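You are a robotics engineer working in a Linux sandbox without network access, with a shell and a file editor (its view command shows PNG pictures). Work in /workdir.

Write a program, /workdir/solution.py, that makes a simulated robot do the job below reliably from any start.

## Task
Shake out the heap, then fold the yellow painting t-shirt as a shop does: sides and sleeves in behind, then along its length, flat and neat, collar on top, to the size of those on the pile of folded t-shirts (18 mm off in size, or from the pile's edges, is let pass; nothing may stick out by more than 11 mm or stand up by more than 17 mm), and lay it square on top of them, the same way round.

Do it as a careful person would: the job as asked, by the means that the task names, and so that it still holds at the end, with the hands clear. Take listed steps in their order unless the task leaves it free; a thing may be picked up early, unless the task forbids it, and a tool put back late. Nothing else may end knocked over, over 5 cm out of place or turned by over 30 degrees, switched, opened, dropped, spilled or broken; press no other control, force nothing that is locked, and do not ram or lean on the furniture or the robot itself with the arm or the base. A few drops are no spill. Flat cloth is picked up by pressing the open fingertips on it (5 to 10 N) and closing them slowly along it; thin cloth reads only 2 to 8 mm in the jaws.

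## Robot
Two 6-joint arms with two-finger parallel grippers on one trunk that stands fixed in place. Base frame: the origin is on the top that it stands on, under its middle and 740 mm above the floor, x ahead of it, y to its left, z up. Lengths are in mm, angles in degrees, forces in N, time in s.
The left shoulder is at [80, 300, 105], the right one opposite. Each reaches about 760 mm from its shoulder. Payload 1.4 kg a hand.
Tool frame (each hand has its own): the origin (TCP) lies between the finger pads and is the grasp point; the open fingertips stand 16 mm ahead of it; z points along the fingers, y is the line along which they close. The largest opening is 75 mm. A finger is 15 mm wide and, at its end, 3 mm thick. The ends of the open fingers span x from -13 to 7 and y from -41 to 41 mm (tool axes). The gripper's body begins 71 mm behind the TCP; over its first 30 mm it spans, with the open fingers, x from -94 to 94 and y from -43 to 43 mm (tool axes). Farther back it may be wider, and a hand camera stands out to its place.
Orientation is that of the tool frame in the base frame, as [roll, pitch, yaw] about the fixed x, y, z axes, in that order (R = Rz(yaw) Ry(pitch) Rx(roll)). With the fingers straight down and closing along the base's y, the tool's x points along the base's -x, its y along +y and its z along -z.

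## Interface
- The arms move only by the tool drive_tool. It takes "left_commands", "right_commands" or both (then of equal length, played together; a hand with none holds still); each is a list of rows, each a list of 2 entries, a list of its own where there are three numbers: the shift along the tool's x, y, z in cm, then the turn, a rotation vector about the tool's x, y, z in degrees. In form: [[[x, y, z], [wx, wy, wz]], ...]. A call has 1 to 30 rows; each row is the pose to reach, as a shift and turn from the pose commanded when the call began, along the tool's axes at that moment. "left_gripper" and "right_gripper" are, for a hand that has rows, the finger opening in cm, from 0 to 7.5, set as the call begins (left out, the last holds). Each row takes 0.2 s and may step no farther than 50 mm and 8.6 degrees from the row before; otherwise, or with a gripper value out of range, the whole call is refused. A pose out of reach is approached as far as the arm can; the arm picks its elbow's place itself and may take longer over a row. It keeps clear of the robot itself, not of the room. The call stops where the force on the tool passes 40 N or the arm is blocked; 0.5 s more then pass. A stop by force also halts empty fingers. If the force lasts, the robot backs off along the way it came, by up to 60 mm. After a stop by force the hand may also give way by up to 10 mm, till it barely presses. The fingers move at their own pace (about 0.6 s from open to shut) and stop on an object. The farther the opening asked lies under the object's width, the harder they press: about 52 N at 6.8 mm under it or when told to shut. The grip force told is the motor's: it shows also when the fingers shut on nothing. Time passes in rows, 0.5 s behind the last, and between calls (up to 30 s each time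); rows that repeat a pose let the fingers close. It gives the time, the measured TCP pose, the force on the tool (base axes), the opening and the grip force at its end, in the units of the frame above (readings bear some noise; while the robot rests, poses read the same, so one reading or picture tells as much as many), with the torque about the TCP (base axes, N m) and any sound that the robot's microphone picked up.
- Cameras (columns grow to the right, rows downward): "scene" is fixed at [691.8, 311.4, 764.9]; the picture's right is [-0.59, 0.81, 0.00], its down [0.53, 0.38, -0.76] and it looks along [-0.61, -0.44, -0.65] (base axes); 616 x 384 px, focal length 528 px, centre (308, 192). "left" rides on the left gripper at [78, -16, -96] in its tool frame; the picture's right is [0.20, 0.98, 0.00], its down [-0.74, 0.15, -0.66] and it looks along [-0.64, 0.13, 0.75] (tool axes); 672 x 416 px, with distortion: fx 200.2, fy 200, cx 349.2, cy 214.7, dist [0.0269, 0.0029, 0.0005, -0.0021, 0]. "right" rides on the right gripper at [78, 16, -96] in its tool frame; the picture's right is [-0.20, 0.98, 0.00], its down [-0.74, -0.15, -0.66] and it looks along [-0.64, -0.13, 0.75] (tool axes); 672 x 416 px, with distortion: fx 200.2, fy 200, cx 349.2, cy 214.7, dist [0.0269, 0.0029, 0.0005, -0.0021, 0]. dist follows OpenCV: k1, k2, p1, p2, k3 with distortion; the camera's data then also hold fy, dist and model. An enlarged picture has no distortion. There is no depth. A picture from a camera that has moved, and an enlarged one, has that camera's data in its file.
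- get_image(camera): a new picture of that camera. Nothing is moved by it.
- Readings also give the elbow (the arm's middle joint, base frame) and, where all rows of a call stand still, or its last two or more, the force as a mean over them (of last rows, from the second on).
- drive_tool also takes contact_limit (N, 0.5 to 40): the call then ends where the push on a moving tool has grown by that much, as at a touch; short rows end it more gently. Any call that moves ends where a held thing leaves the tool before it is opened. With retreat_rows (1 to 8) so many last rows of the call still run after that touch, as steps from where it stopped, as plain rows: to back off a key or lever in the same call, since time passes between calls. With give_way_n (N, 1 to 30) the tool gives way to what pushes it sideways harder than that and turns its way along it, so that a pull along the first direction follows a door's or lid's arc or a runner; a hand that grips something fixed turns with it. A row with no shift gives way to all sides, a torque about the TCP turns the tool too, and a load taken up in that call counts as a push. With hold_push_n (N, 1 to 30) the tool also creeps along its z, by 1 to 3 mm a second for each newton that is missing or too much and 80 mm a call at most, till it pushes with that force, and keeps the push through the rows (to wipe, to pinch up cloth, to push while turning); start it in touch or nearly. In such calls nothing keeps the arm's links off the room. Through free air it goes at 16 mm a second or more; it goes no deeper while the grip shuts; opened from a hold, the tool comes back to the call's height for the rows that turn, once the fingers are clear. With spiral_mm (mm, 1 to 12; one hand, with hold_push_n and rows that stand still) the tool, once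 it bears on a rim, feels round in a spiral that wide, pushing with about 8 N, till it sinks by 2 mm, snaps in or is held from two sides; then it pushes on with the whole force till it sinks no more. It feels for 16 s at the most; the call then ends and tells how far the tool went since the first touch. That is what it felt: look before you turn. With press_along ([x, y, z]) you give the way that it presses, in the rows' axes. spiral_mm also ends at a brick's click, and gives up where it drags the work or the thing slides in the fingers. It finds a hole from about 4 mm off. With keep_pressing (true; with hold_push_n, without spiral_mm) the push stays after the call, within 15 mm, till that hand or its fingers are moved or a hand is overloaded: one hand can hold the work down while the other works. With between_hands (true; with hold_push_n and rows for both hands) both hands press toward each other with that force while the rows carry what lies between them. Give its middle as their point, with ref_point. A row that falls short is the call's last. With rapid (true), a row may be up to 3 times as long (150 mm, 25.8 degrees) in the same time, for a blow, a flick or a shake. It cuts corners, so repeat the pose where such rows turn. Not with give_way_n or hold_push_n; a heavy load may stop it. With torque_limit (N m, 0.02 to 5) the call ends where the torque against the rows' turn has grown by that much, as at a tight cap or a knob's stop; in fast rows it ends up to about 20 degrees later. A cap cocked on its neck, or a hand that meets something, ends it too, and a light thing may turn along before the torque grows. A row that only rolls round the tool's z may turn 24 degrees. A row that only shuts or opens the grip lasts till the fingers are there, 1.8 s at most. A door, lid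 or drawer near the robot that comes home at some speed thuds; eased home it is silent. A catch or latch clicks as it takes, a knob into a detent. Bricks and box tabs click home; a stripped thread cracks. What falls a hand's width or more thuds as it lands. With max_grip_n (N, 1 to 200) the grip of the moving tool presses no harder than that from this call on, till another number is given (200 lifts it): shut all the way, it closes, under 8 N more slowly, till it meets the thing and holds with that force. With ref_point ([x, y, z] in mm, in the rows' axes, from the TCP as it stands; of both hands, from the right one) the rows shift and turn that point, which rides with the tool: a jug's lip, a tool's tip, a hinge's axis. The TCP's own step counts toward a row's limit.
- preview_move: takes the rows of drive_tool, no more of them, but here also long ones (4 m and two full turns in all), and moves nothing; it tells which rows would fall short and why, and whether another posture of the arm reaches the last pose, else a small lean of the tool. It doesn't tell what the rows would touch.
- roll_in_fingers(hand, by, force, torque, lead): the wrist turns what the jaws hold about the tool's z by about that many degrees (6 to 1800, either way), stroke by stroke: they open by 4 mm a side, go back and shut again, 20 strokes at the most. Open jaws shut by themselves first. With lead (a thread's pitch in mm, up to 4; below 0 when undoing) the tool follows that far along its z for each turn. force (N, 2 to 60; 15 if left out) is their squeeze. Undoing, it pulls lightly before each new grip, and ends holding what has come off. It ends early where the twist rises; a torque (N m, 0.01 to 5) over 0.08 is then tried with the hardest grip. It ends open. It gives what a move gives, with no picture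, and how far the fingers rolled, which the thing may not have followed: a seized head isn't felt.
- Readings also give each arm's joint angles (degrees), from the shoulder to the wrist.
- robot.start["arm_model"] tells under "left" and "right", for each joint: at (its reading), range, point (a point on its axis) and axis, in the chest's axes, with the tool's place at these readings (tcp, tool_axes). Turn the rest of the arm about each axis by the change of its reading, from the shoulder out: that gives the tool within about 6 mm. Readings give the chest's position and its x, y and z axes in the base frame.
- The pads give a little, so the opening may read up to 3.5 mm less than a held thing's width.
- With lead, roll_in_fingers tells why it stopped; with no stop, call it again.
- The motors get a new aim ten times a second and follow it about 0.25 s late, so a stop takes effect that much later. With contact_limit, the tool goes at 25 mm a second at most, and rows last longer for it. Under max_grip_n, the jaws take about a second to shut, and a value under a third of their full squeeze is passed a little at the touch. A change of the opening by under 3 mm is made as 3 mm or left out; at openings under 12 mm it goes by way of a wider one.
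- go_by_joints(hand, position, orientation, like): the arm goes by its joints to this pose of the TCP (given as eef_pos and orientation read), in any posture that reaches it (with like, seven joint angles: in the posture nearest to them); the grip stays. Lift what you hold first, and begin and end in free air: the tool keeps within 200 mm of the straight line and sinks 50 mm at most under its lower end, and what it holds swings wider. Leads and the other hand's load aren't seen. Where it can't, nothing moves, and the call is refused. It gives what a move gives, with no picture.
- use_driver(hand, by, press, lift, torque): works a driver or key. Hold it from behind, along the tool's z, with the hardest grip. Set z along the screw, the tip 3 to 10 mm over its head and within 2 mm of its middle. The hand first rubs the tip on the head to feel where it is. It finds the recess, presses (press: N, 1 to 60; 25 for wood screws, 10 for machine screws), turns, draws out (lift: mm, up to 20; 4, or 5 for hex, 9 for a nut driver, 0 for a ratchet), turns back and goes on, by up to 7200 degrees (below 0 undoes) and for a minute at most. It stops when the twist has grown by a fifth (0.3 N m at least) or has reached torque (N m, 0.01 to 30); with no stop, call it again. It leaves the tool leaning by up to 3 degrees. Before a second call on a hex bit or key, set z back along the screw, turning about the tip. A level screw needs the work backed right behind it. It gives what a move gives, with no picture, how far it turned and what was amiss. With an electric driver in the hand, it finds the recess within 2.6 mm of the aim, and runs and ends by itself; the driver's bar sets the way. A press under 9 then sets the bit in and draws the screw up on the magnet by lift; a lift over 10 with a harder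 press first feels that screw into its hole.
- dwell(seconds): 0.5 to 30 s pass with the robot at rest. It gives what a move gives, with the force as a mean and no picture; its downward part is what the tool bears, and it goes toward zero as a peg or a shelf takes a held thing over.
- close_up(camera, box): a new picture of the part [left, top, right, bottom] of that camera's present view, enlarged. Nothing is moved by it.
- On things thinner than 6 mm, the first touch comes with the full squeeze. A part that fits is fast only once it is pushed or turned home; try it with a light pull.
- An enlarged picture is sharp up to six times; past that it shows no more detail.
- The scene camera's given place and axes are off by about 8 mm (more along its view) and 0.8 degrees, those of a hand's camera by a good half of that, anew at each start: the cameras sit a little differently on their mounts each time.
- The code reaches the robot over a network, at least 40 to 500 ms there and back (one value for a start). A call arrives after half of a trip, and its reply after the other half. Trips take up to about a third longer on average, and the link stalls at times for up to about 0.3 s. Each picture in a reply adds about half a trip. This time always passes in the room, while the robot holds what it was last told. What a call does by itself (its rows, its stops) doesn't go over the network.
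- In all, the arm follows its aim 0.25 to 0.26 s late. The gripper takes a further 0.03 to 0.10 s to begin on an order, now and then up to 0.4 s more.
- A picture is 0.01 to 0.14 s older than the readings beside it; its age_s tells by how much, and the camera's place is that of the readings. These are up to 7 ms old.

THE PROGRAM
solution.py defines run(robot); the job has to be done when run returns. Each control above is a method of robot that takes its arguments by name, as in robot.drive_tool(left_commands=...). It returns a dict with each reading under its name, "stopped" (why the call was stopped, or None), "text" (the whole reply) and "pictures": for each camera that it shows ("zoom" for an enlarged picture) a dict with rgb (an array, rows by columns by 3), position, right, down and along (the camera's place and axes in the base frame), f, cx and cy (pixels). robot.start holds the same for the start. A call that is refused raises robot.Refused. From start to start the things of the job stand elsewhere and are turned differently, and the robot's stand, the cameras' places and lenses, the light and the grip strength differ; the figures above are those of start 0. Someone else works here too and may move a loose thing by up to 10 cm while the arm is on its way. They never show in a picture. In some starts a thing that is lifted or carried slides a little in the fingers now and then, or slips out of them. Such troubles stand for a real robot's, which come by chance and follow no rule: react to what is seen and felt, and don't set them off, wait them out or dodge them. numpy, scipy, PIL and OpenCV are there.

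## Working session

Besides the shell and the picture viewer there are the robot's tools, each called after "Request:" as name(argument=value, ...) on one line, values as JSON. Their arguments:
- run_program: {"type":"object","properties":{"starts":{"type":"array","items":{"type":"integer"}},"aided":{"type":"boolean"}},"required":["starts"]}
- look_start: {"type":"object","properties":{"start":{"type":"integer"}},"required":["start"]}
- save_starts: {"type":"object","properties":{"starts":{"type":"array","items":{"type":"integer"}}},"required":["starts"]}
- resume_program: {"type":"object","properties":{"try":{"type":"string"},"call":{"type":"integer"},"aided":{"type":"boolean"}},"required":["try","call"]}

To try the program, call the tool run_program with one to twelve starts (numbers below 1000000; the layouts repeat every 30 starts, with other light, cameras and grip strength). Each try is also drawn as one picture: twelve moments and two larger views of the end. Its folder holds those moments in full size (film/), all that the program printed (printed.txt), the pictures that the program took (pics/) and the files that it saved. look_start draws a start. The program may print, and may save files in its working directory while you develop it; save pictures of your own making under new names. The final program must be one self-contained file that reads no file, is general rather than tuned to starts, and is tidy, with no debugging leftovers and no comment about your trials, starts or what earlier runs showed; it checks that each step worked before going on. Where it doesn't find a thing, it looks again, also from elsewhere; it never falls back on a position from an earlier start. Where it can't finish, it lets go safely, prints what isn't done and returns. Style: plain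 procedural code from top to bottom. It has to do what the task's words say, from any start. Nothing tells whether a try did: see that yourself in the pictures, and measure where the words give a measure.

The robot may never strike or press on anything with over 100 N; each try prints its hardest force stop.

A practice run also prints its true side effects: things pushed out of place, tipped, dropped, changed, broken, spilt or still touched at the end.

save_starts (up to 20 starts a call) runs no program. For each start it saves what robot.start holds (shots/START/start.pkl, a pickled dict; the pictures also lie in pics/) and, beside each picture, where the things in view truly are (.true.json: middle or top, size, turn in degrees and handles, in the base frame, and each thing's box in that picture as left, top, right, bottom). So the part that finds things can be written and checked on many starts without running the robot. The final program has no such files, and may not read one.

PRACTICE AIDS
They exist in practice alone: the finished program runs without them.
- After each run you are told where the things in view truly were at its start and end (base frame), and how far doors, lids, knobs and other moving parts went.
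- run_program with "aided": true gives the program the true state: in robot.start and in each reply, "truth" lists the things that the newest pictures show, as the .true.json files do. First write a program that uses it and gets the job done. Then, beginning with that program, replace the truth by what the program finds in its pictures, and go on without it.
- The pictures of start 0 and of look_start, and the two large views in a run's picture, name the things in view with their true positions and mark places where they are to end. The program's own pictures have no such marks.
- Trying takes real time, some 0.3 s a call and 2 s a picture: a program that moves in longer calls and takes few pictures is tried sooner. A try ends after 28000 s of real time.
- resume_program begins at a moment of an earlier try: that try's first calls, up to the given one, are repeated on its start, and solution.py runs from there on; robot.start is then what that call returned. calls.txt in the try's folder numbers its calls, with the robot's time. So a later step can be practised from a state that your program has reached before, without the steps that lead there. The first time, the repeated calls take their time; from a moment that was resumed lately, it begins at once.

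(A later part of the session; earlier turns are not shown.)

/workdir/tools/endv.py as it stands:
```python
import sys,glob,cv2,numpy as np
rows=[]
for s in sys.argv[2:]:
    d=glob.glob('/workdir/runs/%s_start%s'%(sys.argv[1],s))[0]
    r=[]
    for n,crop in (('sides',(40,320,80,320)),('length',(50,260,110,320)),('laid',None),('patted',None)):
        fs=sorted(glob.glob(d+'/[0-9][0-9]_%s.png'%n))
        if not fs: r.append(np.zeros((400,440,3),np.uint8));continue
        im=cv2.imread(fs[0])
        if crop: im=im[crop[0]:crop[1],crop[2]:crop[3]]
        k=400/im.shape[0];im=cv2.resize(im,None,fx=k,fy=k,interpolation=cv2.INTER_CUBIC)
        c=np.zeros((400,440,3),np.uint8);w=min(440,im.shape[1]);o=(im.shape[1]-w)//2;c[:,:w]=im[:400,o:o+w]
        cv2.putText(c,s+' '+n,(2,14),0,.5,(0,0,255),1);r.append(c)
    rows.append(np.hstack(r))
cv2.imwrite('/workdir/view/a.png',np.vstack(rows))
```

```bash
cd /workdir; cat /tmp/g1.py; echo -----; cat /tmp/g2.py; echo -----; cat /tmp/h3.py; echo -----; cat /tmp/h4.py; echo -----; cat /tmp/h5.py; echo ----; cat /tmp/r2.py; cat /tmp/sub.py; cat tools/dry.py
```

```text
import sys,pickle,numpy as np,cv2,glob,os,re
sys.path.insert(0,'/workdir/tools');import fake
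os.makedirs('/tmp/f_start5',exist_ok=True);os.chdir('/tmp/f_start5')
M=fake.load();F=fake.Fake(M,5);M.begin(F)
V=pickle.load(open('/workdir/view/views.pkl','rb'))
def why(grips):
    sw=M.swivel_of(grips)
    q={h:M.can_pinch(h,p,M.hand_yaw(h,p,j,sw)) for h,(p,j) in grips.items()}
    c=None if any(v is None for v in q.values()) else [round(M.clearance({h:M.OVERVIEW[h]+s*(q[h]-M.OVERVIEW[h]) for h in M.HANDS})) for s in(1,.9,.75,.5)]
    print('   ',{h:(np.int32(p).tolist(),round(j)) for h,(p,j) in grips.items()},round(sw),[v is not None for v in q.values()],c)
    return False
if __name__=='__main__':
  M.room_for=why
  for k in('031/65/08_in','031/68/09_in','031/75/07_in'):
    v=V[k];mask=v['mask'];print(k,v['held'])
    frame=M.shirt_frame(mask,v['held']['left'],v['held']['right'])
    corner=M.corner_toward(mask,v['held']['left'],frame[1][0]-frame[1][1],60)
    M.two_grips(mask,corner,frame[0]+[frame[2]+10,300]@frame[1])
  v=V['031/85/08_side'];mask=v['mask'];far=v['held']['left']
  M.two_grips(mask,M.corner_toward(mask, far - [290, 0], [-1, 0.8], 110),M.corner_toward(mask, far, [1, 1], 60))
-----
import sys;sys.path.insert(0,'/tmp')
from g1 import *
def turn_of(h,p,jaw,sw,lean):
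    yaw=M.hand_yaw(h,p,jaw,sw)
    yaw=M.camera_clear(h,p-1.7*(lean@M.way(yaw))*M.way(yaw),yaw)
    return M.ori(yaw,lean@M.way(yaw))
def qq(h,p,R):
    tcp,R=M.aim(h,np.r_[p,0],R);q,margin=M.ik(h,tcp,R)
    return q if margin>=3 and R[2,2]<-0.8 and 100<p[0]<535 and M.base_distance(h,p)>128 else None
def why(grips):
    sw=M.swivel_of(grips);out=[]
    near=min(M.HANDS,key=lambda h:M.base_distance(h,grips[h][0]));p=grips[near][0]
    d=M.unit(grips[M.other(near)][0]-p);b=M.way(M.base_az(near,p))
    for lean,jaw in ((0*d,None),(30*d,M.heading(d)+90),(30*b,M.heading(b)+90),(30*M.unit(b+d),M.heading(b+d)+90)):
        q={h:qq(h,p,turn_of(h,p,jaw if h==near and jaw else j,sw,lean*(h==near))) for h,(p,j) in grips.items()}
        out.append(None if any(v is None for v in q.values()) else [round(M.clearance({h:M.OVERVIEW[h]+s*(q[h]-M.OVERVIEW[h]) for h in M.HANDS})) for s in(1,.9,.75,.5)])
    print('   ',{h:(np.int32(p).tolist(),round(j)) for h,(p,j) in grips.items()},round(sw),out)
    return True
M.room_for=why
for k in('031/65/08_in','031/68/09_in','031/75/07_in','031/87/11_in','031/83/07_in'):
    v=V[k];mask=v['mask'];print(k)
    frame=M.shirt_frame(mask,v['held']['left'],v['held']['right'])
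    corner=M.corner_toward(mask,v['held']['left'],frame[1][0]-frame[1][1],60)
    for at in(340,260): M.two_grips(mask,corner,frame[0]+[frame[2]+10,at]@frame[1])
for k in V:
  if k[:3]=='031' and k.endswith('_side'):
    v=V[k];mask=v['mask'];far=v['held']['left'];print(k)
    M.two_grips(mask,M.corner_toward(mask, far - [290, 0], [-1, 0.8], 110),M.corner_toward(mask, far, [1, 1], 60))
-----
import sys,pickle,numpy as np,cv2,glob
sys.path.insert(0,'/workdir/tools');import fake
M=fake.load()
from scipy.ndimage import gaussian_filter1d
D=pickle.load(open('/tmp/hemdata.pkl','rb'))
def strips(view):
    rgb,free=view
    own=M.fill(M.is_yellow(rgb.astype(float))&free)
    if M.area(own)<10000: return None
    edge=gaussian_filter1d(M.even(M.outline(own)),2.5,axis=0,mode='wrap')
    t=np.roll(edge,-4,0)-np.roll(edge,4,0);t/=np.linalg.norm(t,axis=1)[:,None]+1e-9
    grid=np.float32(M.to_cell(edge[:,None]+np.arange(0,90,2)[:,None]*np.c_[-t[:,1],t[:,0]][:,None]))
    g=cv2.remap(np.log(rgb[...,1]+np.float32(10)),grid,None,cv2.INTER_LINEAR)
    inside=cv2.remap(np.uint8(own),grid,None,cv2.INTER_NEAREST)
    real=cv2.remap(cv2.erode(np.uint8(free),M.disc(3)),grid[:,:1],None,cv2.INTER_NEAREST)[:,0]>0
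    return edge,g,inside,real
if __name__=='__main__':
    rows=[]
    ks=[k for k in D if k[:3]=='031' and k.split('_')[-1] in('corners','side','top')][::3]
    for k in ks:
        v=D[k];T=np.array(v['T']['own_corners'])[:,:2]
        r=[]
        for view in v['views']:
            edge,g,inside,real=strips(view)
            g=gaussian_filter1d(g,2,axis=0,mode='wrap')
            ridge=np.minimum(np.roll(g,3,1),np.roll(g,-3,1))-g
            im=np.uint8(np.clip(ridge*2000,0,255)).T;im=np.dstack([im]*3)
            im[:3,~real]=(0,0,255)
            for c in T[:2]:
                d=np.linalg.norm(edge-c,axis=1)
                if d.min()<50: im[:,d.argmin()]=(0,255,0)
            c=np.zeros((48,470,3),np.uint8);c[:45,:min(470,im.shape[1])]=im[:,:470];r.append(c)
        rows.append(np.hstack(r))
    cv2.imwrite('/workdir/view/a.png',cv2.resize(np.vstack(rows),None,fx=1.7,fy=1.3))
-----
import sys,pickle,numpy as np,cv2,glob
sys.path.insert(0,'/tmp');from h3 import *
def stitched(views):
    pts=[np.zeros((1,2))];rough=[]
    for view in views:
        r=strips(view)
        if r is None: continue
        edge,g,inside,real=r
        g=gaussian_filter1d(g,2,axis=0,mode='wrap')
        ridge=np.minimum(np.roll(g,3,1),np.roll(g,-3,1))-g
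        line=ridge[:,4:16].max(1)
        ok=real&(line>0.022)&(line<0.13)&(ridge[:,22:42].max(1)<0.7*line)
        pts.append(edge[ok])
    return np.vstack(pts)
rows=[];meta=[]
for k,v in D.items():
    mask,rgb,corners=v['mask'],v['rgb'],v['corners']
    T=np.array(v['T']['own_corners'],float)[:,:2]
    edge=M.even(M.outline(mask));n=len(edge)
    st=stitched(v['views']);band=np.linalg.norm(edge[:,None]-st,axis=2).min(1)<14
    idx=np.linalg.norm(edge[:,None]-corners,axis=2).argmin(0)
    gaps=np.linalg.norm(corners[:,None]-corners,axis=2)
    hem=0*gaps;worth=0.2*gaps/500;share=None
    if v['gm'] is not None and len(v['gm'][1]):
        places,weights=v['gm']
        away=np.linalg.norm(places[:,None]-corners[:,None],axis=3)
        near=np.exp(-(away/75)**2-(away-away.min(1,keepdims=True))/25)
        share=np.concatenate([near,np.full(near.shape[:2]+(1,),0.12)],2);share/=share.sum(2,keepdims=True)
        hem=np.einsum('k,ki,kj->ij',weights,share[...,0],share[...,1]);hem=hem+hem.T
    bulk=np.sum(np.linalg.norm(M.mask_points(mask)-corners[:,None],axis=2)<50,1)*4
    dark,inner=M.creases(rgb,mask)
    g=np.minimum(cv2.morphologyEx(np.log(rgb[...,1]+np.float32(10)),cv2.MORPH_BLACKHAT,M.disc(3)),0.3)*inner
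    P=M.cells()[...,:2]
    held=np.array(list(v['held'].values())) if v['held'] else np.zeros((1,2))
    for i in range(len(corners)):
        for j in range(i+1,len(corners)):
            if not 200<gaps[i,j]<420: continue
            a,b=idx[i],idx[j]
            if (b-a)%n>(a-b)%n: a,b=b,a
            arc=(a+np.arange((b-a)%n+1))%n
            (mid,ac,inw),(u,w)=M.seen_from_edge(mask,corners[i],corners[j])
            U,W=M.in_frame(P,(mid,np.array([ac,inw])))
            reg=(np.abs(U)<gaps[i,j]/2)&(W>35)&(W<170)
            rough=np.mean(g[reg&(inner>0)]>0.07) if (reg&(inner>0)).sum()>50 else .2
            ua,wa=M.in_frame(edge[arc],(mid,np.array([ac,inw])))
            sides=np.array([[M.side_at(u,w,s,at,4) for s in(1,-1)] for at in(40,80,120,160)])
            width=sides.sum(1)
            cr=[np.mean(g[(np.linalg.norm(P-corners[q],axis=2)<90)&(inner>0)]>0.07) for q in(i,j)]
            f=dict(band=band[arc].mean(),gap=abs(gaps[i,j]-325)/50,long=max(gaps[i,j]-350,0)/50,bend=min(np.ptp(wa),100)/30,arc=min(len(arc)*4/gaps[i,j]-1,1),
                   rough=np.sqrt(rough)*3,fillr=mask[reg].mean(),sidev=min(np.abs(np.diff(sides,2,axis=0)).max(),40)/20,width=min(np.abs(width-335).mean(),150)/50,
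                   depth=min(w.max(),420)/100,like=float(abs(gaps[i,j]-330)<50 and M.like_hem(mask,corners[i],corners[j])),m=np.log(hem[i,j]+0.03),
                   bulk=max(bulk[i],bulk[j])/1000,bulk2=min(bulk[i],bulk[j])/1000,cr=np.sqrt(np.nan_to_num(cr)).mean()*3,
                   nheld=sum(np.linalg.norm(held-corners[q],axis=1).min()<70 for q in (i,j))==2,one=len(v['held'])<2)
            d=min(max(np.linalg.norm(corners[i]-T[0]),np.linalg.norm(corners[j]-T[1])),max(np.linalg.norm(corners[i]-T[1]),np.linalg.norm(corners[j]-T[0])))
            rows.append(f);meta.append((k,i,j,d,hem[i,j]))
pickle.dump((rows,meta),open('/tmp/hemfeat.pkl','wb'))
-----
import pickle,numpy as np,sys
from scipy.optimize import minimize
rows,meta=pickle.load(open('/tmp/hemfeat.pkl','rb'))
keys=np.array([m[0] for m in meta]);d=np.array([m[3] for m in meta]);y=d<65
run=np.array([k[:3] for k in keys]);kind=np.array([k.split('_')[-1] for k in keys])
def fit(X,y):
    X=np.c_[X,np.ones(len(X))]
    def f(w):
        z=X@w;p=1/(1+np.exp(-z));return np.sum(np.logaddexp(0,z)-y*z)+.1*w[:-1]@w[:-1],X.T@(p-y)+.2*np.r_[w[:-1],0]
    return minimize(f,np.zeros(X.shape[1]),jac=True,method='L-BFGS-B').x
def ev(names,show=False):
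    X=np.array([[float(r[n]) for n in names] for r in rows]);p=np.zeros(len(y))
    for r in set(run):
        w=fit(X[run!=r],y[run!=r]);p[run==r]=1/(1+np.exp(-(X[run==r]@w[:-1]+w[-1])))
    ll=-np.sum(np.log(np.where(y,p,1-p)+1e-9))
    if show:
        print(names,round(ll));print(np.round(fit(X,y),2));report(p)
    return ll,p
def report(p):
    for grp in (('out','corners'),('in',),('side','top'),('one',)):
        res=[]
        for k in set(keys[np.isin(kind,grp)]):
            m=np.flatnonzero(keys==k);b=m[p[m].argmax()];res.append((p[b],y[b],y[m].any(),d[b]<95))
        res=np.array(res,float)
        print(' ',grp,len(res),'has hem',int(res[:,2].sum()),'top1',int(res[:,1].sum()),[(t,int((res[:,0]>t).sum()),int(res[res[:,0]>t,1].sum()),int(res[res[:,0]>t,3].sum())) for t in(.2,.35,.5,.7)])
if __name__=='__main__':
    report(np.array([m[4]+.55*r['like'] for m,r in zip(meta,rows)]))
    names=list(rows[0]);ev(names,True)
    while len(names)>4:
        s=[ev([n for n in names if n!=x])[0] for x in names];x=names[int(np.argmin(s))];names.remove(x);print('drop',x,round(min(s)))
        if len(names) in(9,7,5): ev(names,True)
----
import sys,glob,pickle,numpy as np,cv2,os
sys.path.insert(0,'/workdir/tools');import fake
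os.makedirs('/tmp/f_start0',exist_ok=True);os.chdir('/tmp/f_start0')
piles=pickle.load(open('/tmp/piles.pkl','rb'))
pics=pickle.load(open(sorted(glob.glob('/workdir/runs/025_start59/*[0-9]_length.pkl'))[-1],'rb'))[0]
for n in range(30):
    M=fake.load();F=fake.Fake(M,0);M.begin(F);M.S["dry"]=1;M.swing_to(M.CLOSE)
    rng=np.random.default_rng(n)
    for h in M.HANDS: M.S['offsets'][h]=np.radians(rng.normal(0,1,6)*[1,3,3,3,.4,.4])
    c,ang=piles[n];M.S['pile']=(np.array(c)+[3,8],M.axes_along(ang),np.array([100,116.]))
    mask=M.merge(pics,15)[1];box=M.fit_box(mask)
    rec=[];d0=M.drive
    def drive(paths,**k):
        for i in range(len(next(iter(paths.values())))):
            qm={h:M.ik(h,*paths[h][min(i,len(paths[h])-1)]) if h in paths else (M.joints(h),99) for h in M.HANDS}
            rec.append((qm['left'][1],qm['right'][1],M.clearance({h:qm[h][0] for h in M.HANDS})))
        return d0(paths,**k)
    M.drive=drive
    t=F.r['clock'];M.scoop(mask,box);M.carry(box);t1=F.r['clock'];M.pat(M.S['pile'])
    print(n,np.int32(c),ang,np.min(rec,0).round(1),round(t1-t,1),round(F.r['clock']-t1,1))
def sub(p,pairs):
    s=open(p).read()
    for a,b in pairs:
        assert s.count(a)==1,(p,a,s.count(a))
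        s=s.replace(a,b)
    open(p,'w').write(s)
"""dry run of the whole job with recorded or drawn pictures"""
import sys,os,pickle,numpy as np,cv2,glob
sys.path.insert(0,'/workdir/tools');import fake
n=sys.argv[1];os.makedirs(f'/tmp/f_start{n}',exist_ok=True);os.chdir(f'/tmp/f_start{n}');os.system('rm -f *')
M=fake.load();F=fake.Fake(M,int(n)%30);M.S['dry']=1
def L(f):
    d=pickle.load(open('/workdir/runs/'+f+'.pkl','rb'));return (d[3],None) if 'st_' in f else (d[0],d[2])
G=lambda p:[f.split('runs/')[1][:-4] for f in sorted(glob.glob('/workdir/runs/'+p))]
seq=(sys.argv[2:] and sum([G(a) for a in sys.argv[2:]],[]) or [])+G('021_start29/0[1-6]*.pkl')+['021_start29/06_body','021_start29/06_body','021_start29/07_st_sides','021_start29/09_st_length']
state=dict(k=0);c,ang=pickle.load(open('/tmp/piles.pkl','rb'))[int(n)%30]
p0,R0=np.array(F.start['left_eef_pos']),M.Rot.from_euler('xyz',F.start['left_orientation'],degrees=True).as_matrix()
def photo(h):
    q=M.joints(h)
    for Q in (M.OVERVIEW,M.CLOSE):
        if np.abs(q-Q[h]).max()<5 and np.abs(M.joints('right')-Q['right']).max()<5:
            k=state['k'];state['k']+=h=='right';pics,held=L(seq[min(k,len(seq)-1)])
            if held: M.S['held']=held
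            if h=='left': M.log('## picture',seq[min(k,len(seq)-1)])
            return pics[h=='right']
    pic=M.prepare(h,F.start['pictures'][h]);p,R=M.pose(h)
    pic=dict(pic,position=p+R@R0.T@(pic['position']-p0),axes=R@R0.T@pic['axes'],rgb=np.full((416,672,3),150,np.uint8))
    if h=='left':
        yellow=M.S.get('dragged')
        t=np.linspace(-1,1,20);e=np.vstack([np.c_[t,0*t+1],np.c_[0*t+1,-t],np.c_[-t,0*t-1],np.c_[0*t-1,t]])*([107.5,122] if not yellow else [100,106])
        u,v=M.project(pic,np.c_[c+e@[M.way(ang+90),M.way(ang)],np.full(80,57 if yellow else 32)])
        cv2.fillPoly(pic['rgb'],[np.int32(np.round(np.c_[u,v]))],(220,170,60) if yellow else (190,70,60))
    return pic
M.photo=photo
d=M.carry
def drag(*a): r=d(*a);M.S['dragged']=1;return r
M.carry=drag
so=M.spread_out
def spread(g,*a):
    r=so(g,*a);k=seq[min(state['k'],len(seq)-1)].split('_')[-1];return k if k in('in','out') else 'out' if k=='side' else r
M.spread_out=spread
M.run(F);print(n,'clock',F.r['clock'],c,ang)
```

```bash
cd /workdir; for s in $(ls -d runs/031_start*); do echo "== $s"; grep -E "^(VIEW|grips|half|shift|paint|flaws|STRIP|PACKET|RESULT|END|length|body)" $s/log.txt | cut -c1-150; done | head -330
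```

```text
== runs/031_start65
VIEW 3 heap area 0.17 t 24.2
VIEW 4 one area 0.24 t 49.8
grips 0.0 {'left': ([344, 164], -118), 'right': ([329, -114], 75)}
half 206 out 0
VIEW 5 corners area 0.35 t 78.1
grips 0.0 {'left': ([348, 212], -52), 'right': ([503, -174], 121)}
half 248 out 0
VIEW 6 corners area 0.63 t 106.1
shift [382.  28.] [   0. -155.]
VIEW 7 corners area 0.52 t 123.2
grips 0.66 {'left': ([285, -9], -79), 'right': ([237, -188], 94)}
half 116 in -15
VIEW 8 in area 0.81 t 153.5
paint 764.0
VIEW 9 one area 0.35 t 178.5
grips 0.0 {'left': ([328, 164], -107), 'right': ([280, -252], 88)}
half 252 out 0
VIEW 10 corners area 0.47 t 205.9
grips 0.0 {'left': ([501, 230], -92), 'right': ([291, -68], 9)}
half 216 out 0
VIEW 11 corners area 0.78 t 235.1
shift [ 296. -116.] [-47.  61.]
VIEW 12 corners area 0.73 t 250.9
shift [ 236. -166.] [-90.   0.]
VIEW 13 corners area 0.78 t 266.8
grips 0.51 {'left': ([363, -226], 30), 'right': ([142, -180], 43)}
half 134 in -15
VIEW 14 in area 0.81 t 302.7
paint 700.0
grips 0 {'left': ([114, 112], 77), 'right': ([439, 138], 139)}
half 177 out -72
VIEW 15 side area 0.73 t 331.8
shift [296.  98.] [-82. 106.]
VIEW 16 side area 0.81 t 348.0
shift [212. 198.] [-55.   0.]
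VIEW 17 side area 0.82 t 362.7
END 385.8 18:59:37
== runs/031_start68
VIEW 3 heap area 0.15 t 18.8
VIEW 4 one area 0.22 t 40.6
grips 0.0 {'left': ([344, 149], -134), 'right': ([265, -117], 39)}
half 180 out 0
VIEW 5 corners area 0.42 t 64.0
grips 0.0 {'left': ([229, 78], -11), 'right': ([413, -172], 85)}
half 192 out 0
VIEW 6 corners area 0.78 t 90.1
shift [256. 204.] [-55.   0.]
VIEW 7 corners area 0.78 t 103.9
shift [208. 204.] [-55.   0.]
VIEW 8 corners area 0.78 t 116.6
grips 0.52 {'left': ([163, 199], -42), 'right': ([417, 203], 145)}
half 169 in -15
VIEW 9 in area 0.77 t 145.2
paint 656.0
VIEW 10 one area 0.37 t 167.0
grips 0.0 {'left': ([315, 152], -80), 'right': ([270, -269], 24)}
half 258 out 0
VIEW 11 corners area 0.45 t 189.6
grips 0.0 {'left': ([508, 233], -125), 'right': ([297, -93], 37)}
half 255 out 0
VIEW 12 corners area 0.55 t 214.3
grips 1.33 {'left': ([290, 173], -4), 'right': ([270, -120], -4)}
half 169 in -15
VIEW 13 in area 0.88 t 241.6
paint 872.0
grips 0 {'left': ([146, 138], -51), 'right': ([474, 137], 137)}
half 200 out -95
VIEW 14 side area 0.73 t 267.6
shift [360.  78.] [ 0. 65.]
VIEW 15 side area 0.78 t 280.7
grips 1 {'left': ([254, 118], -36), 'right': ([516, 102], 131)}
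half 158 in -15
VIEW 16 in area 0.73 t 307.4
paint 0.0
flaws [155 155 157 159] [ 1 31] x0 102 424 4.5 1 [ 1.6 -1.9 11.8  2.6  4.1  0.1]
grips 0 {'left': ([456, 126], -120), 'right': ([461, -168], 103)}
half 163 out 0
VIEW 17 top area 0.77 t 329.8
grips 0.6 {'left': ([168, 140], -22), 'right': ([159, -113], 121)}
half 150 in -15
END 358.9 18:59:37
== runs/031_start69
VIEW 3 heap area 0.17 t 19.0
VIEW 4 one area 0.28 t 40.5
grips 0.0 {'left': ([237, 120], -15), 'right': ([365, -107], 154)}
half 224 out 0
VIEW 5 corners area 0.62 t 67.4
grips 0.76 {'left': ([200, 115], 9), 'right': ([248, -176], 9)}
half 187 in -15
VIEW 6 in area 0.80 t 96.9
paint 684.0
grips 0 {'left': ([182, 142], -50), 'right': ([457, 156], 139)}
half 149 out -44
VIEW 7 side area 0.72 t 121.3
grips 1 {'left': ([250, 118], -52), 'right': ([500, 105], 133)}
half 145 in -15
VIEW 8 in area 0.73 t 148.9
paint 0.0
flaws [147 148 156 165] [60 25] x0 93 419 5.3 -11 [ 2.2 -2.   0.9  3.   4.8  1.1]
grips 0 {'left': ([435, 140], -120), 'right': ([413, -204], 116)}
half 217 out 0
VIEW 9 top area 0.71 t 171.7
grips 0.6 {'left': ([200, 135], 0), 'right': ([192, -147], 0)}
VIEW 10 top area 0.71 t 179.9
grips 0.6 {'left': ([209, 138], 0), 'right': ([199, -146], 0)}
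half 169 in -15
VIEW 11 in area 0.91 t 207.4
paint 0.0
flaws [169 176 175 175] [97 23] x0 127 445 0.0 -5 [0.4 0.  0.9 0.  0.  0.5]
VIEW 12 body area 0.66 t 241.1
body [62 -8] -2 len 451 [[95, 92, 94, 98, 100, 106, 176], [88, 92, 98, 100, 102, 115, 141]] []
VIEW 13 sleeve area 0.56 t 255.9
VIEW 14 sides area 0.50 t 270.4
STRIP [385 -28] -1 [203 239] [  9. 227.]
length 452 held 431 skew 2 end 244 lower -4 -3.6
VIEW 16 length area 0.28 t 300.8
PACKET [334 -22] -4 [210 243] [8. 6.] 744.0
RESULT 1.5965189768729606 365.9
END 390.1 19:02:04
== runs/031_start70
VIEW 2 heap area 0.15 t 16.2
VIEW 3 one area 0.28 t 43.1
grips 0.0 {'left': ([378, 149], -140), 'right': ([337, -155], 47)}
half 215 out 0
VIEW 4 corners area 0.45 t 68.1
grips 0.0 {'left': ([345, 171], 9), 'right': ([487, -204], 98)}
half 265 out -28
VIEW 5 corners area 0.42 t 99.8
grips 0.37 {'left': ([323, -71], 2), 'right': ([509, -291], 109)}
half 164 in -15
VIEW 6 in area 0.93 t 132.1
paint 0.0
flaws [163 167 170 171] [ 37 100] x0 120 466 0.1 6 [ 0.8 -0.5  0.6 -1.1  0.1  0.6]
VIEW 7 body area 0.75 t 164.7
body [ 65 -39] 6 len 467 [[99, 107, 111, 117, 120, 126, 145], [79, 90, 101, 111, 122, 137, 189]] []
VIEW 8 sleeve area 0.63 t 180.1
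VIEW 9 sides area 0.52 t 200.1
STRIP [394  -8] 3 [202 255] [ 11. 202.]
length 455 held 434 skew 8 end 265 lower -3 -0.1
VIEW 11 length area 0.27 t 230.8
PACKET [359 -10] 9 [214 230] [8. 6.] 724.0
RESULT 1.6065259896777373 298.1
VIEW 15 one area 0.40 t 329.3
grips 0.0 {'left': ([307, 148], -61), 'right': ([237, -257], 38)}
half 248 out -12
END 355.2 19:00:15
== runs/031_start73
VIEW 3 heap area 0.16 t 23.4
VIEW 4 one area 0.24 t 47.4
grips 0.0 {'left': ([296, 151], -65), 'right': ([405, -101], 160)}
half 229 out -48
VIEW 5 corners area 0.55 t 77.0
grips 0.08 {'left': ([292, -96], 106), 'right': ([494, -254], 90)}
half 167 out 0
VIEW 6 corners area 0.57 t 104.5
grips 0.82 {'left': ([195, 122], 20), 'right': ([294, -151], 20)}
half 211 out -30
VIEW 7 corners area 0.72 t 135.7
shift [ 248. -180.] [-90.   0.]
VIEW 8 corners area 0.75 t 151.5
grips 0.13 {'left': ([252, 155], -45), 'right': ([224, -204], 77)}
half 216 out -35
VIEW 9 corners area 0.55 t 177.6
grips 0.01 {'left': ([280, 11], 22), 'right': ([336, -242], 133)}
half 164 out 0
VIEW 10 corners area 0.64 t 205.5
grips 0.52 {'left': ([218, 150], 5), 'right': ([227, -133], 5)}
half 187 in -44
VIEW 11 in area 0.69 t 236.9
grips 0.45 {'left': ([412, -208], 35), 'right': ([187, -197], 37)}
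half 133 out 0
VIEW 12 corners area 0.62 t 266.9
VIEW 13 one area 0.30 t 297.3
grips 0.0 {'left': ([360, 154], -153), 'right': ([316, -178], 87)}
half 255 out -74
VIEW 14 corners area 0.40 t 325.9
grips 0.43 {'left': ([351, -75], -29), 'right': ([380, -337], 70)}
half 173 in -44
END 354.0 19:00:36
== runs/031_start75
VIEW 3 heap area 0.15 t 25.6
VIEW 4 one area 0.26 t 51.6
grips 0.0 {'left': ([302, 138], -89), 'right': ([372, -176], 118)}
half 204 out -50
VIEW 5 corners area 0.54 t 79.9
grips 0.0 {'left': ([397, 186], -97), 'right': ([231, -127], 39)}
half 220 out -66
VIEW 6 corners area 0.62 t 109.7
grips 0.72 {'left': ([245, 102], -3), 'right': ([220, -195], -3)}
half 191 in -70
VIEW 7 in area 0.90 t 142.9
paint 1160.0
VIEW 8 one area 0.28 t 168.3
grips 0.0 {'left': ([277, 121], -54), 'right': ([308, -288], 36)}
half 246 out -91
VIEW 9 corners area 0.51 t 195.7
grips 0.05 {'left': ([254, -125], 109), 'right': ([500, -304], 198)}
half 192 out -38
VIEW 10 corners area 0.71 t 231.3
grips 0.53 {'left': ([204, 118], -34), 'right': ([244, -182], 52)}
half 235 out -80
VIEW 11 corners area 0.72 t 265.3
shift [228.  74.] [-55.   0.]
VIEW 12 corners area 0.73 t 281.3
grips 0.13 {'left': ([454, 139], -36), 'right': ([176, 80], 55)}
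half 155 out -1
VIEW 13 corners area 0.58 t 315.4
grips 0.58 {'left': ([218, 162], -72), 'right': ([187, -150], 9)}
half 235 out -80
VIEW 14 corners area 0.62 t 348.7
grips 0.73 {'left': ([256, 53], 1), 'right': ([248, -229], 1)}
half 168 in -70
END 377.1 19:01:32
== runs/031_start76
VIEW 3 heap area 0.14 t 23.0
VIEW 4 one area 0.23 t 46.7
grips 0.0 {'left': ([282, 148], -37), 'right': ([356, -96], 83)}
half 199 out 0
VIEW 5 corners area 0.29 t 72.9
grips 0.0 {'left': ([322, 71], 22), 'right': ([506, -148], 94)}
half 187 out 0
VIEW 6 corners area 0.58 t 107.1
grips 0.58 {'left': ([504, 151], -178), 'right': ([513, -154], -178)}
half 197 in -15
VIEW 7 in area 0.67 t 138.7
paint 0.0
flaws [181 190 190 186] [-3  1] x0 182 366 0.5 13 [-0.6  1.5 22.   1.9  0.5  1.3]
grips 0 {'left': ([385, 184], -121), 'right': ([526, -119], 112)}
half 205 out 0
VIEW 8 top area 0.57 t 166.4
grips 0.6 {'left': ([329, 154], -27), 'right': ([220, -120], 37)}
half 194 in -15
VIEW 9 in area 0.82 t 201.7
paint 0.0
flaws [218 228 220 223] [0 1] x0 174 385 2.5 3 [-3.7  5.2 22.   1.   2.3  0.3]
grips 0 {'left': ([413, 180], -130), 'right': ([427, -212], 116)}
half 235 out 0
VIEW 10 top area 0.56 t 228.1
grips 0.6 {'left': ([350, 201], -33), 'right': ([287, -117], 13)}
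half 215 out 0
VIEW 11 corners area 0.68 t 256.7
grips 0.0 {'left': ([229, 83], -56), 'right': ([500, -185], 126)}
half 224 out 0
VIEW 12 corners area 0.46 t 284.1
grips 0.28 {'left': ([359, 198], -79), 'right': ([318, -88], 42)}
half 160 in -15
VIEW 13 in area 0.82 t 311.2
paint 0.0
flaws [157 159 163 162] [32 67] x0 104 441 1.3 12 [ 1.4 -1.3  0.7  1.3  1.2  1.2]
grips 0 {'left': ([412, 209], -111), 'right': ([476, -168], 119)}
half 254 out 0
VIEW 14 top area 0.66 t 338.2
grips 0.6 {'left': ([262, 137], -4), 'right': ([243, -142], -4)}
half 166 in -15
END 363.8 19:03:32
== runs/031_start82
VIEW 3 heap area 0.16 t 20.1
VIEW 4 one area 0.15 t 33.5
VIEW 5 one area 0.25 t 56.8
grips 0.55 {'left': ([356, 161], -174), 'right': ([383, -126], -174)}
half 189 in -15
VIEW 6 in area 0.48 t 84.8
grips 0.64 {'left': ([408, 181], -44), 'right': ([400, -16], 117)}
half 122 in -15
VIEW 7 in area 0.60 t 111.8
paint 0.0
flaws [128 158 171 188] [32 18] x0 85 417 3.0 6 [ 3.8 -0.5  1.2  3.1  2.7  0.6]
grips 0 {'left': ([307, 140], -120), 'right': ([342, -177], 140)}
half 255 out 0
VIEW 8 top area 0.47 t 138.2
grips 0.6 {'left': ([338, 114], 54), 'right': ([298, -75], 33)}
half 135 in -15
VIEW 9 in area 0.78 t 167.5
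grips 0.54 {'left': ([530, 64], 63), 'right': ([448, -206], 100)}
half 168 in -15
VIEW 10 in area 0.71 t 199.2
paint 1104.0
grips 0 {'left': ([113, 153], -40), 'right': ([373, 157], 146)}
half 162 out -57
VIEW 11 side area 0.66 t 225.6
grips 1 {'left': ([194, 102], -21), 'right': ([500, 69], 130)}
half 181 in -15
VIEW 12 in area 0.56 t 252.7
paint 0.0
flaws [159 148 144 159] [33 -4] x0 122 342 10.5 -11 [ 2.4 -1.7 22.   8.3  9.5  1.1]
grips 0 {'left': ([404, 80], -118), 'right': ([341, -201], 114)}
half 211 out 0
VIEW 13 top area 0.70 t 278.1
grips 0.6 {'left': ([249, 159], -10), 'right': ([195, -117], -10)}
half 183 in -15
VIEW 14 in area 0.87 t 312.1
paint 0.0
flaws [174 175 174 173] [40 34] x0 139 429 0.9 -2 [ 0.1 -0.1  0.6  0.3  0.8  0.2]
VIEW 15 body area 0.71 t 346.4
body [ 70 -22] -2 len 472 [[105, 108, 109, 112, 115, 116, 130], [98, 102, 105, 110, 116, 129, 140]] []
VIEW 16 sleeve area 0.62 t 361.8
VIEW 17 sides area 0.57 t 376.7
STRIP [405 -32] -6 [222 268] [ 12. 209.]
length 464 held 433 skew 0 end 277 lower 8 5.1
VIEW 19 length area 0.30 t 403.3
PACKET [363 -34] -3 [234 231] [9. 6.] 932.0
END 406.7 19:02:12
== runs/031_start83
VIEW 3 heap area 0.16 t 24.7
VIEW 4 one area 0.25 t 49.6
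grips 0.0 {'left': ([364, 168], -151), 'right': ([256, -70], 35)}
half 169 out 0
VIEW 5 corners area 0.39 t 79.6
grips 0.01 {'left': ([352, 196], -59), 'right': ([436, -188], 59)}
half 261 out -71
VIEW 6 corners area 0.65 t 107.7
grips 1.32 {'left': ([238, 58], -2), 'right': ([223, -229], -2)}
half 172 in -35
VIEW 7 in area 0.83 t 139.2
paint 916.0
grips 0 {'left': ([179, 126], -41), 'right': ([440, 147], 140)}
half 143 out -38
VIEW 8 side area 0.67 t 167.7
grips 1 {'left': ([205, 133], -48), 'right': ([499, 106], 133)}
half 154 in -35
VIEW 9 in area 0.83 t 197.4
paint 0.0
flaws [160 167 168 168] [86 24] x0 126 429 2.2 -2 [ 1.1 -0.8  0.9  1.3  2.   0.2]
grips 0 {'left': ([447, 194], -108), 'right': ([468, -212], 117)}
half 241 out -51
VIEW 10 top area 0.61 t 225.0
grips 0.6 {'left': ([285, 95], 0), 'right': ([286, -208], 0)}
half 176 in -35
VIEW 11 in area 0.76 t 255.1
```

```bash
cd /workdir; python tools/endv.py 031 69 70 83 87 82 2>&1 | tail -3; for s in 69 70 82 83 87; do echo "== $s"; grep -E "^(flaws|flip|body|sleeve|STRIP|PACKET|RESULT|length|PILE|ONPILE|   TC|placed|carry \{|floor)" runs/031_start$s/log.txt | cut -c1-190 | tail -22; done
```

```text
== 69
flaws [169 176 175 175] [97 23] x0 127 445 0.0 -5 [0.4 0.  0.9 0.  0.  0.5]
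flip left out 168 at 36 fold 96 bite 6
flip right out 174 at 36 fold 96 bite 6
body [62 -8] -2 len 451 [[95, 92, 94, 98, 100, 106, 176], [88, 92, 98, 100, 102, 115, 141]] []
flip left out 222 at 304 fold 102 bite 6
sleeve left 97 [96 95 91 88 95 98 92]
flip right out 195 at 348 fold 105 bite 6
sleeve right 100 [109 109 108 107 104 105 104]
STRIP [385 -28] -1 [203 239] [  9. 227.]
length 452 held 431 skew 2 end 244 lower -4 -3.6
PILE [361. 426.] 5.2 [198.2 235.6] true ([368.0, 426.0, 31.0], 4.0)
PACKET [334 -22] -4 [210 243] [8. 6.] 744.0
floor {'left': np.float64(1.9740871589828508), 'right': np.float64(-3.2469212905950418)}
carry {'left': [68.0, -38.0], 'right': [-71.0, -41.0]} size [210. 244.]
placed {'left': [5.0, -1.0], 'right': [-3.0, 1.0]} far 105
ONPILE laid [[14, 11], [25, 20], [-3, 10], [6, 14]] size [219 262] off [-7  2] 0.3 out [7. 5.]
   TC [[-119, 120], [103, 120], [98, -108], [-103, -122]] red [368.0, 426.0, 31.0] 4.0 top 89.0
ONPILE patted [[12, 13], [27, 18], [-1, 12], [9, 16]] size [222 262] off [-6  1] -0.6 out [7. 5.]
   TC [[-119, 123], [103, 125], [98, -114], [-105, -128]] red [368.0, 426.0, 31.0] 4.0 top 81.0
RESULT 1.5965189768729606 365.9
ONPILE patted [[12, 13], [27, 20], [-1, 13], [9, 17]] size [222 264] off [-7  1] -0.8 out [6. 5.]
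   TC [[-119, 123], [103, 125], [98, -114], [-105, -128]] red [368.0, 426.0, 31.0] 4.0 top 81.0
== 70
flaws [163 167 170 171] [ 37 100] x0 120 466 0.1 6 [ 0.8 -0.5  0.6 -1.1  0.1  0.6]
flip left out 159 at 36 fold 99 bite 6
flip right out 166 at 36 fold 99 bite 6
body [ 65 -39] 6 len 467 [[99, 107, 111, 117, 120, 126, 145], [79, 90, 101, 111, 122, 137, 189]] []
flip left out 228 at 376 fold 105 bite 6
sleeve left 100 [102 101  99  97  96  93  90]
flip right out 238 at 329 fold 108 bite 6
sleeve right 103 [100 100 101 102 105 108 108]
STRIP [394  -8] 3 [202 255] [ 11. 202.]
length 455 held 434 skew 8 end 265 lower -3 -0.1
PILE [313. 402.] 10.7 [201.  231.8] true ([310.0, 400.0, 31.0], 10.0)
PACKET [359 -10] 9 [214 230] [8. 6.] 724.0
floor {'left': np.float64(-0.5896952166907106), 'right': np.float64(6.841327844451694)}
carry {'left': [69.0, -38.0], 'right': [-67.0, -41.0]} size [214. 230.]
placed {'left': [5.0, 0.0], 'right': [0.0, 1.0]} far 105
ONPILE laid [[30, -14], [13, -3], [0, 8], [3, -2]] size [219 220] off [ 2 -4] 5.6 out [10.  4.]
   TC [[-97, 112], [125, 96], [98, -117], [-97, -91]] red [309.0, 395.0, 31.0] 10.0 top 85.0
ONPILE patted [[27, -7], [16, 0], [2, 13], [0, 3]] size [219 231] off [ 2 -4] 3.0 out [9. 5.]
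   TC [[-95, 115], [122, 101], [98, -122], [-96, -95]] red [309.0, 395.0, 31.0] 10.0 top 74.0
RESULT 1.6065259896777373 298.1
ONPILE patted [[27, -7], [15, 0], [1, 13], [0, 3]] size [218 231] off [ 2 -4] 3.0 out [9. 5.]
   TC [[-95, 115], [122, 101], [98, -122], [-96, -95]] red [309.0, 395.0, 31.0] 10.0 top 74.0
== 82
PILE [335. 446.] -10.5 [190. 250.] true ([334.0, 450.0, 31.0], -21.0)
PILE [340. 456.] -21.3 [203.6 234.8] true ([334.0, 450.0, 31.0], -21.0)
flaws [128 158 171 188] [32 18] x0 85 417 3.0 6 [ 3.8 -0.5  1.2  3.1  2.7  0.6]
flaws [159 148 144 159] [33 -4] x0 122 342 10.5 -11 [ 2.4 -1.7 22.   8.3  9.5  1.1]
flaws [174 175 174 173] [40 34] x0 139 429 0.9 -2 [ 0.1 -0.1  0.6  0.3  0.8  0.2]
flip left out 175 at 36 fold 100 bite 6
flip right out 174 at 36 fold 100 bite 6
body [ 70 -22] -2 len 472 [[105, 108, 109, 112, 115, 116, 130], [98, 102, 105, 110, 116, 129, 140]] []
flip left out 204 at 368 fold 106 bite 6
sleeve left 101 [113 112 108 106 104 101  99]
flip right out 191 at 370 fold 101 bite 6
sleeve right 96 [105 107 109 111 114 116 115]
STRIP [405 -32] -6 [222 268] [ 12. 209.]
length 464 held 433 skew 0 end 277 lower 8 5.1
PILE [341. 455.] -22.4 [201.6 234.2] true ([334.0, 450.0, 31.0], -21.0)
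PACKET [363 -34] -3 [234 231] [9. 6.] 932.0
== 83
flaws [175 176 176 176] [53 39] x0 153 417 0.1 2 [-0.1  0.   0.6  0.2  0.1  0.2]
flip left out 175 at 36 fold 100 bite 6
flip right out 172 at 36 fold 100 bite 6
body [ 72 -33] 0 len 456 [[87, 95, 99, 103, 106, 116, 161], [96, 94, 90, 97, 116, 134, 161]] []
flip left out 217 at 334 fold 106 bite 6
sleeve left 101 [103 104 104 103 100 100 100]
flip right out 198 at 348 fold 105 bite 6
sleeve right 100 [90 90 92 92 92 92 88]
STRIP [399 -24] 0 [199 246] [ 10. 217.]
length 450 held 423 skew -5 end 279 lower 7 3.3
PILE [358. 373.] 21.5 [206.2 231.6] true ([359.0, 364.0, 31.0], 21.0)
PACKET [366 -25] -3 [202 225] [9. 4.] 732.0
floor {'left': np.float64(5.080529789310923), 'right': np.float64(-3.269345349225958)}
carry {'left': [65.0, -44.0], 'right': [-65.0, -42.0]} size [202. 226.]
placed {'left': [6.0, -2.0], 'right': [-1.0, -1.0]} far 105
ONPILE laid [[26, -16], [13, 4], [5, 6], [-10, 0]] size [220 215] off [ 7 -6] -0.4 out [14. 19.]
   TC [[-107, 118], [123, 95], [98, -105], [-80, -103]] red [359.0, 364.0, 31.0] 21.0 top 91.0
ONPILE patted [[25, -9], [14, 8], [5, 9], [-9, 3]] size [221 228] off [ 6 -4] -0.8 out [ 9. 17.]
   TC [[-106, 119], [121, 101], [108, -97], [-80, -104]] red [359.0, 364.0, 31.0] 21.0 top 75.0
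RESULT 1.5416563897630082 504.7
ONPILE patted [[25, -9], [14, 8], [5, 10], [-9, 4]] size [221 228] off [ 6 -4] -0.7 out [ 9. 15.]
   TC [[-106, 119], [121, 101], [108, -97], [-80, -104]] red [359.0, 364.0, 31.0] 21.0 top 75.0
== 87
flaws [170 169 170 169] [46 83] x0 136 450 0.3 -1 [ 0.4 -0.6  0.5 -1.   0.3  0.1]
flip left out 171 at 36 fold 101 bite 6
flip right out 171 at 36 fold 101 bite 6
body [ 55 -17] 0 len 459 [[86, 93, 96, 100, 104, 110, 128], [87, 89, 90, 90, 93, 106, 171]] []
flip left out 201 at 345 fold 107 bite 6
sleeve left 102 [105 106 104 101  96  96  94]
flip right out 232 at 321 fold 108 bite 6
sleeve right 103 [99 99 97 93 95 93 91]
STRIP [384 -15] -1 [200 247] [  5. 211.]
length 449 held 425 skew 1 end 269 lower 2 1.3
PILE [372. 425.] 18.2 [204.4 231. ] true ([368.0, 417.0, 31.0], 17.0)
PACKET [374 -11] 1 [212 223] [8. 8.] 672.0
floor {'left': np.float64(6.248252432103147), 'right': np.float64(-0.5386960746050171)}
carry {'left': [73.0, -39.0], 'right': [-73.0, -40.0]} size [212. 224.]
placed {'left': [5.0, 0.0], 'right': [-3.0, 2.0]} far 80
ONPILE laid [[26, -19], [25, -24], [8, -2], [10, -1]] size [238 203] off [-2 -8] 1.9 out [10.  7.]
   TC [[-102, 78], [125, 93], [113, -89], [-99, -92]] red [368.0, 417.0, 31.0] 17.0 top 87.0
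ONPILE patted [[21, -16], [24, -19], [7, 0], [11, 2]] size [238 207] off [-3 -8] 0.6 out [7. 7.]
   TC [[-113, 70], [121, 96], [116, -94], [-98, -100]] red [368.0, 417.0, 31.0] 17.0 top 75.0
RESULT 1.9136008444611363 492.6
ONPILE patted [[22, -17], [24, -19], [7, 1], [10, 2]] size [238 207] off [-2 -9] 0.6 out [7. 6.]
   TC [[-113, 70], [121, 96], [116, -94], [-98, -100]] red [368.0, 417.0, 31.0] 17.0 top 75.0
```

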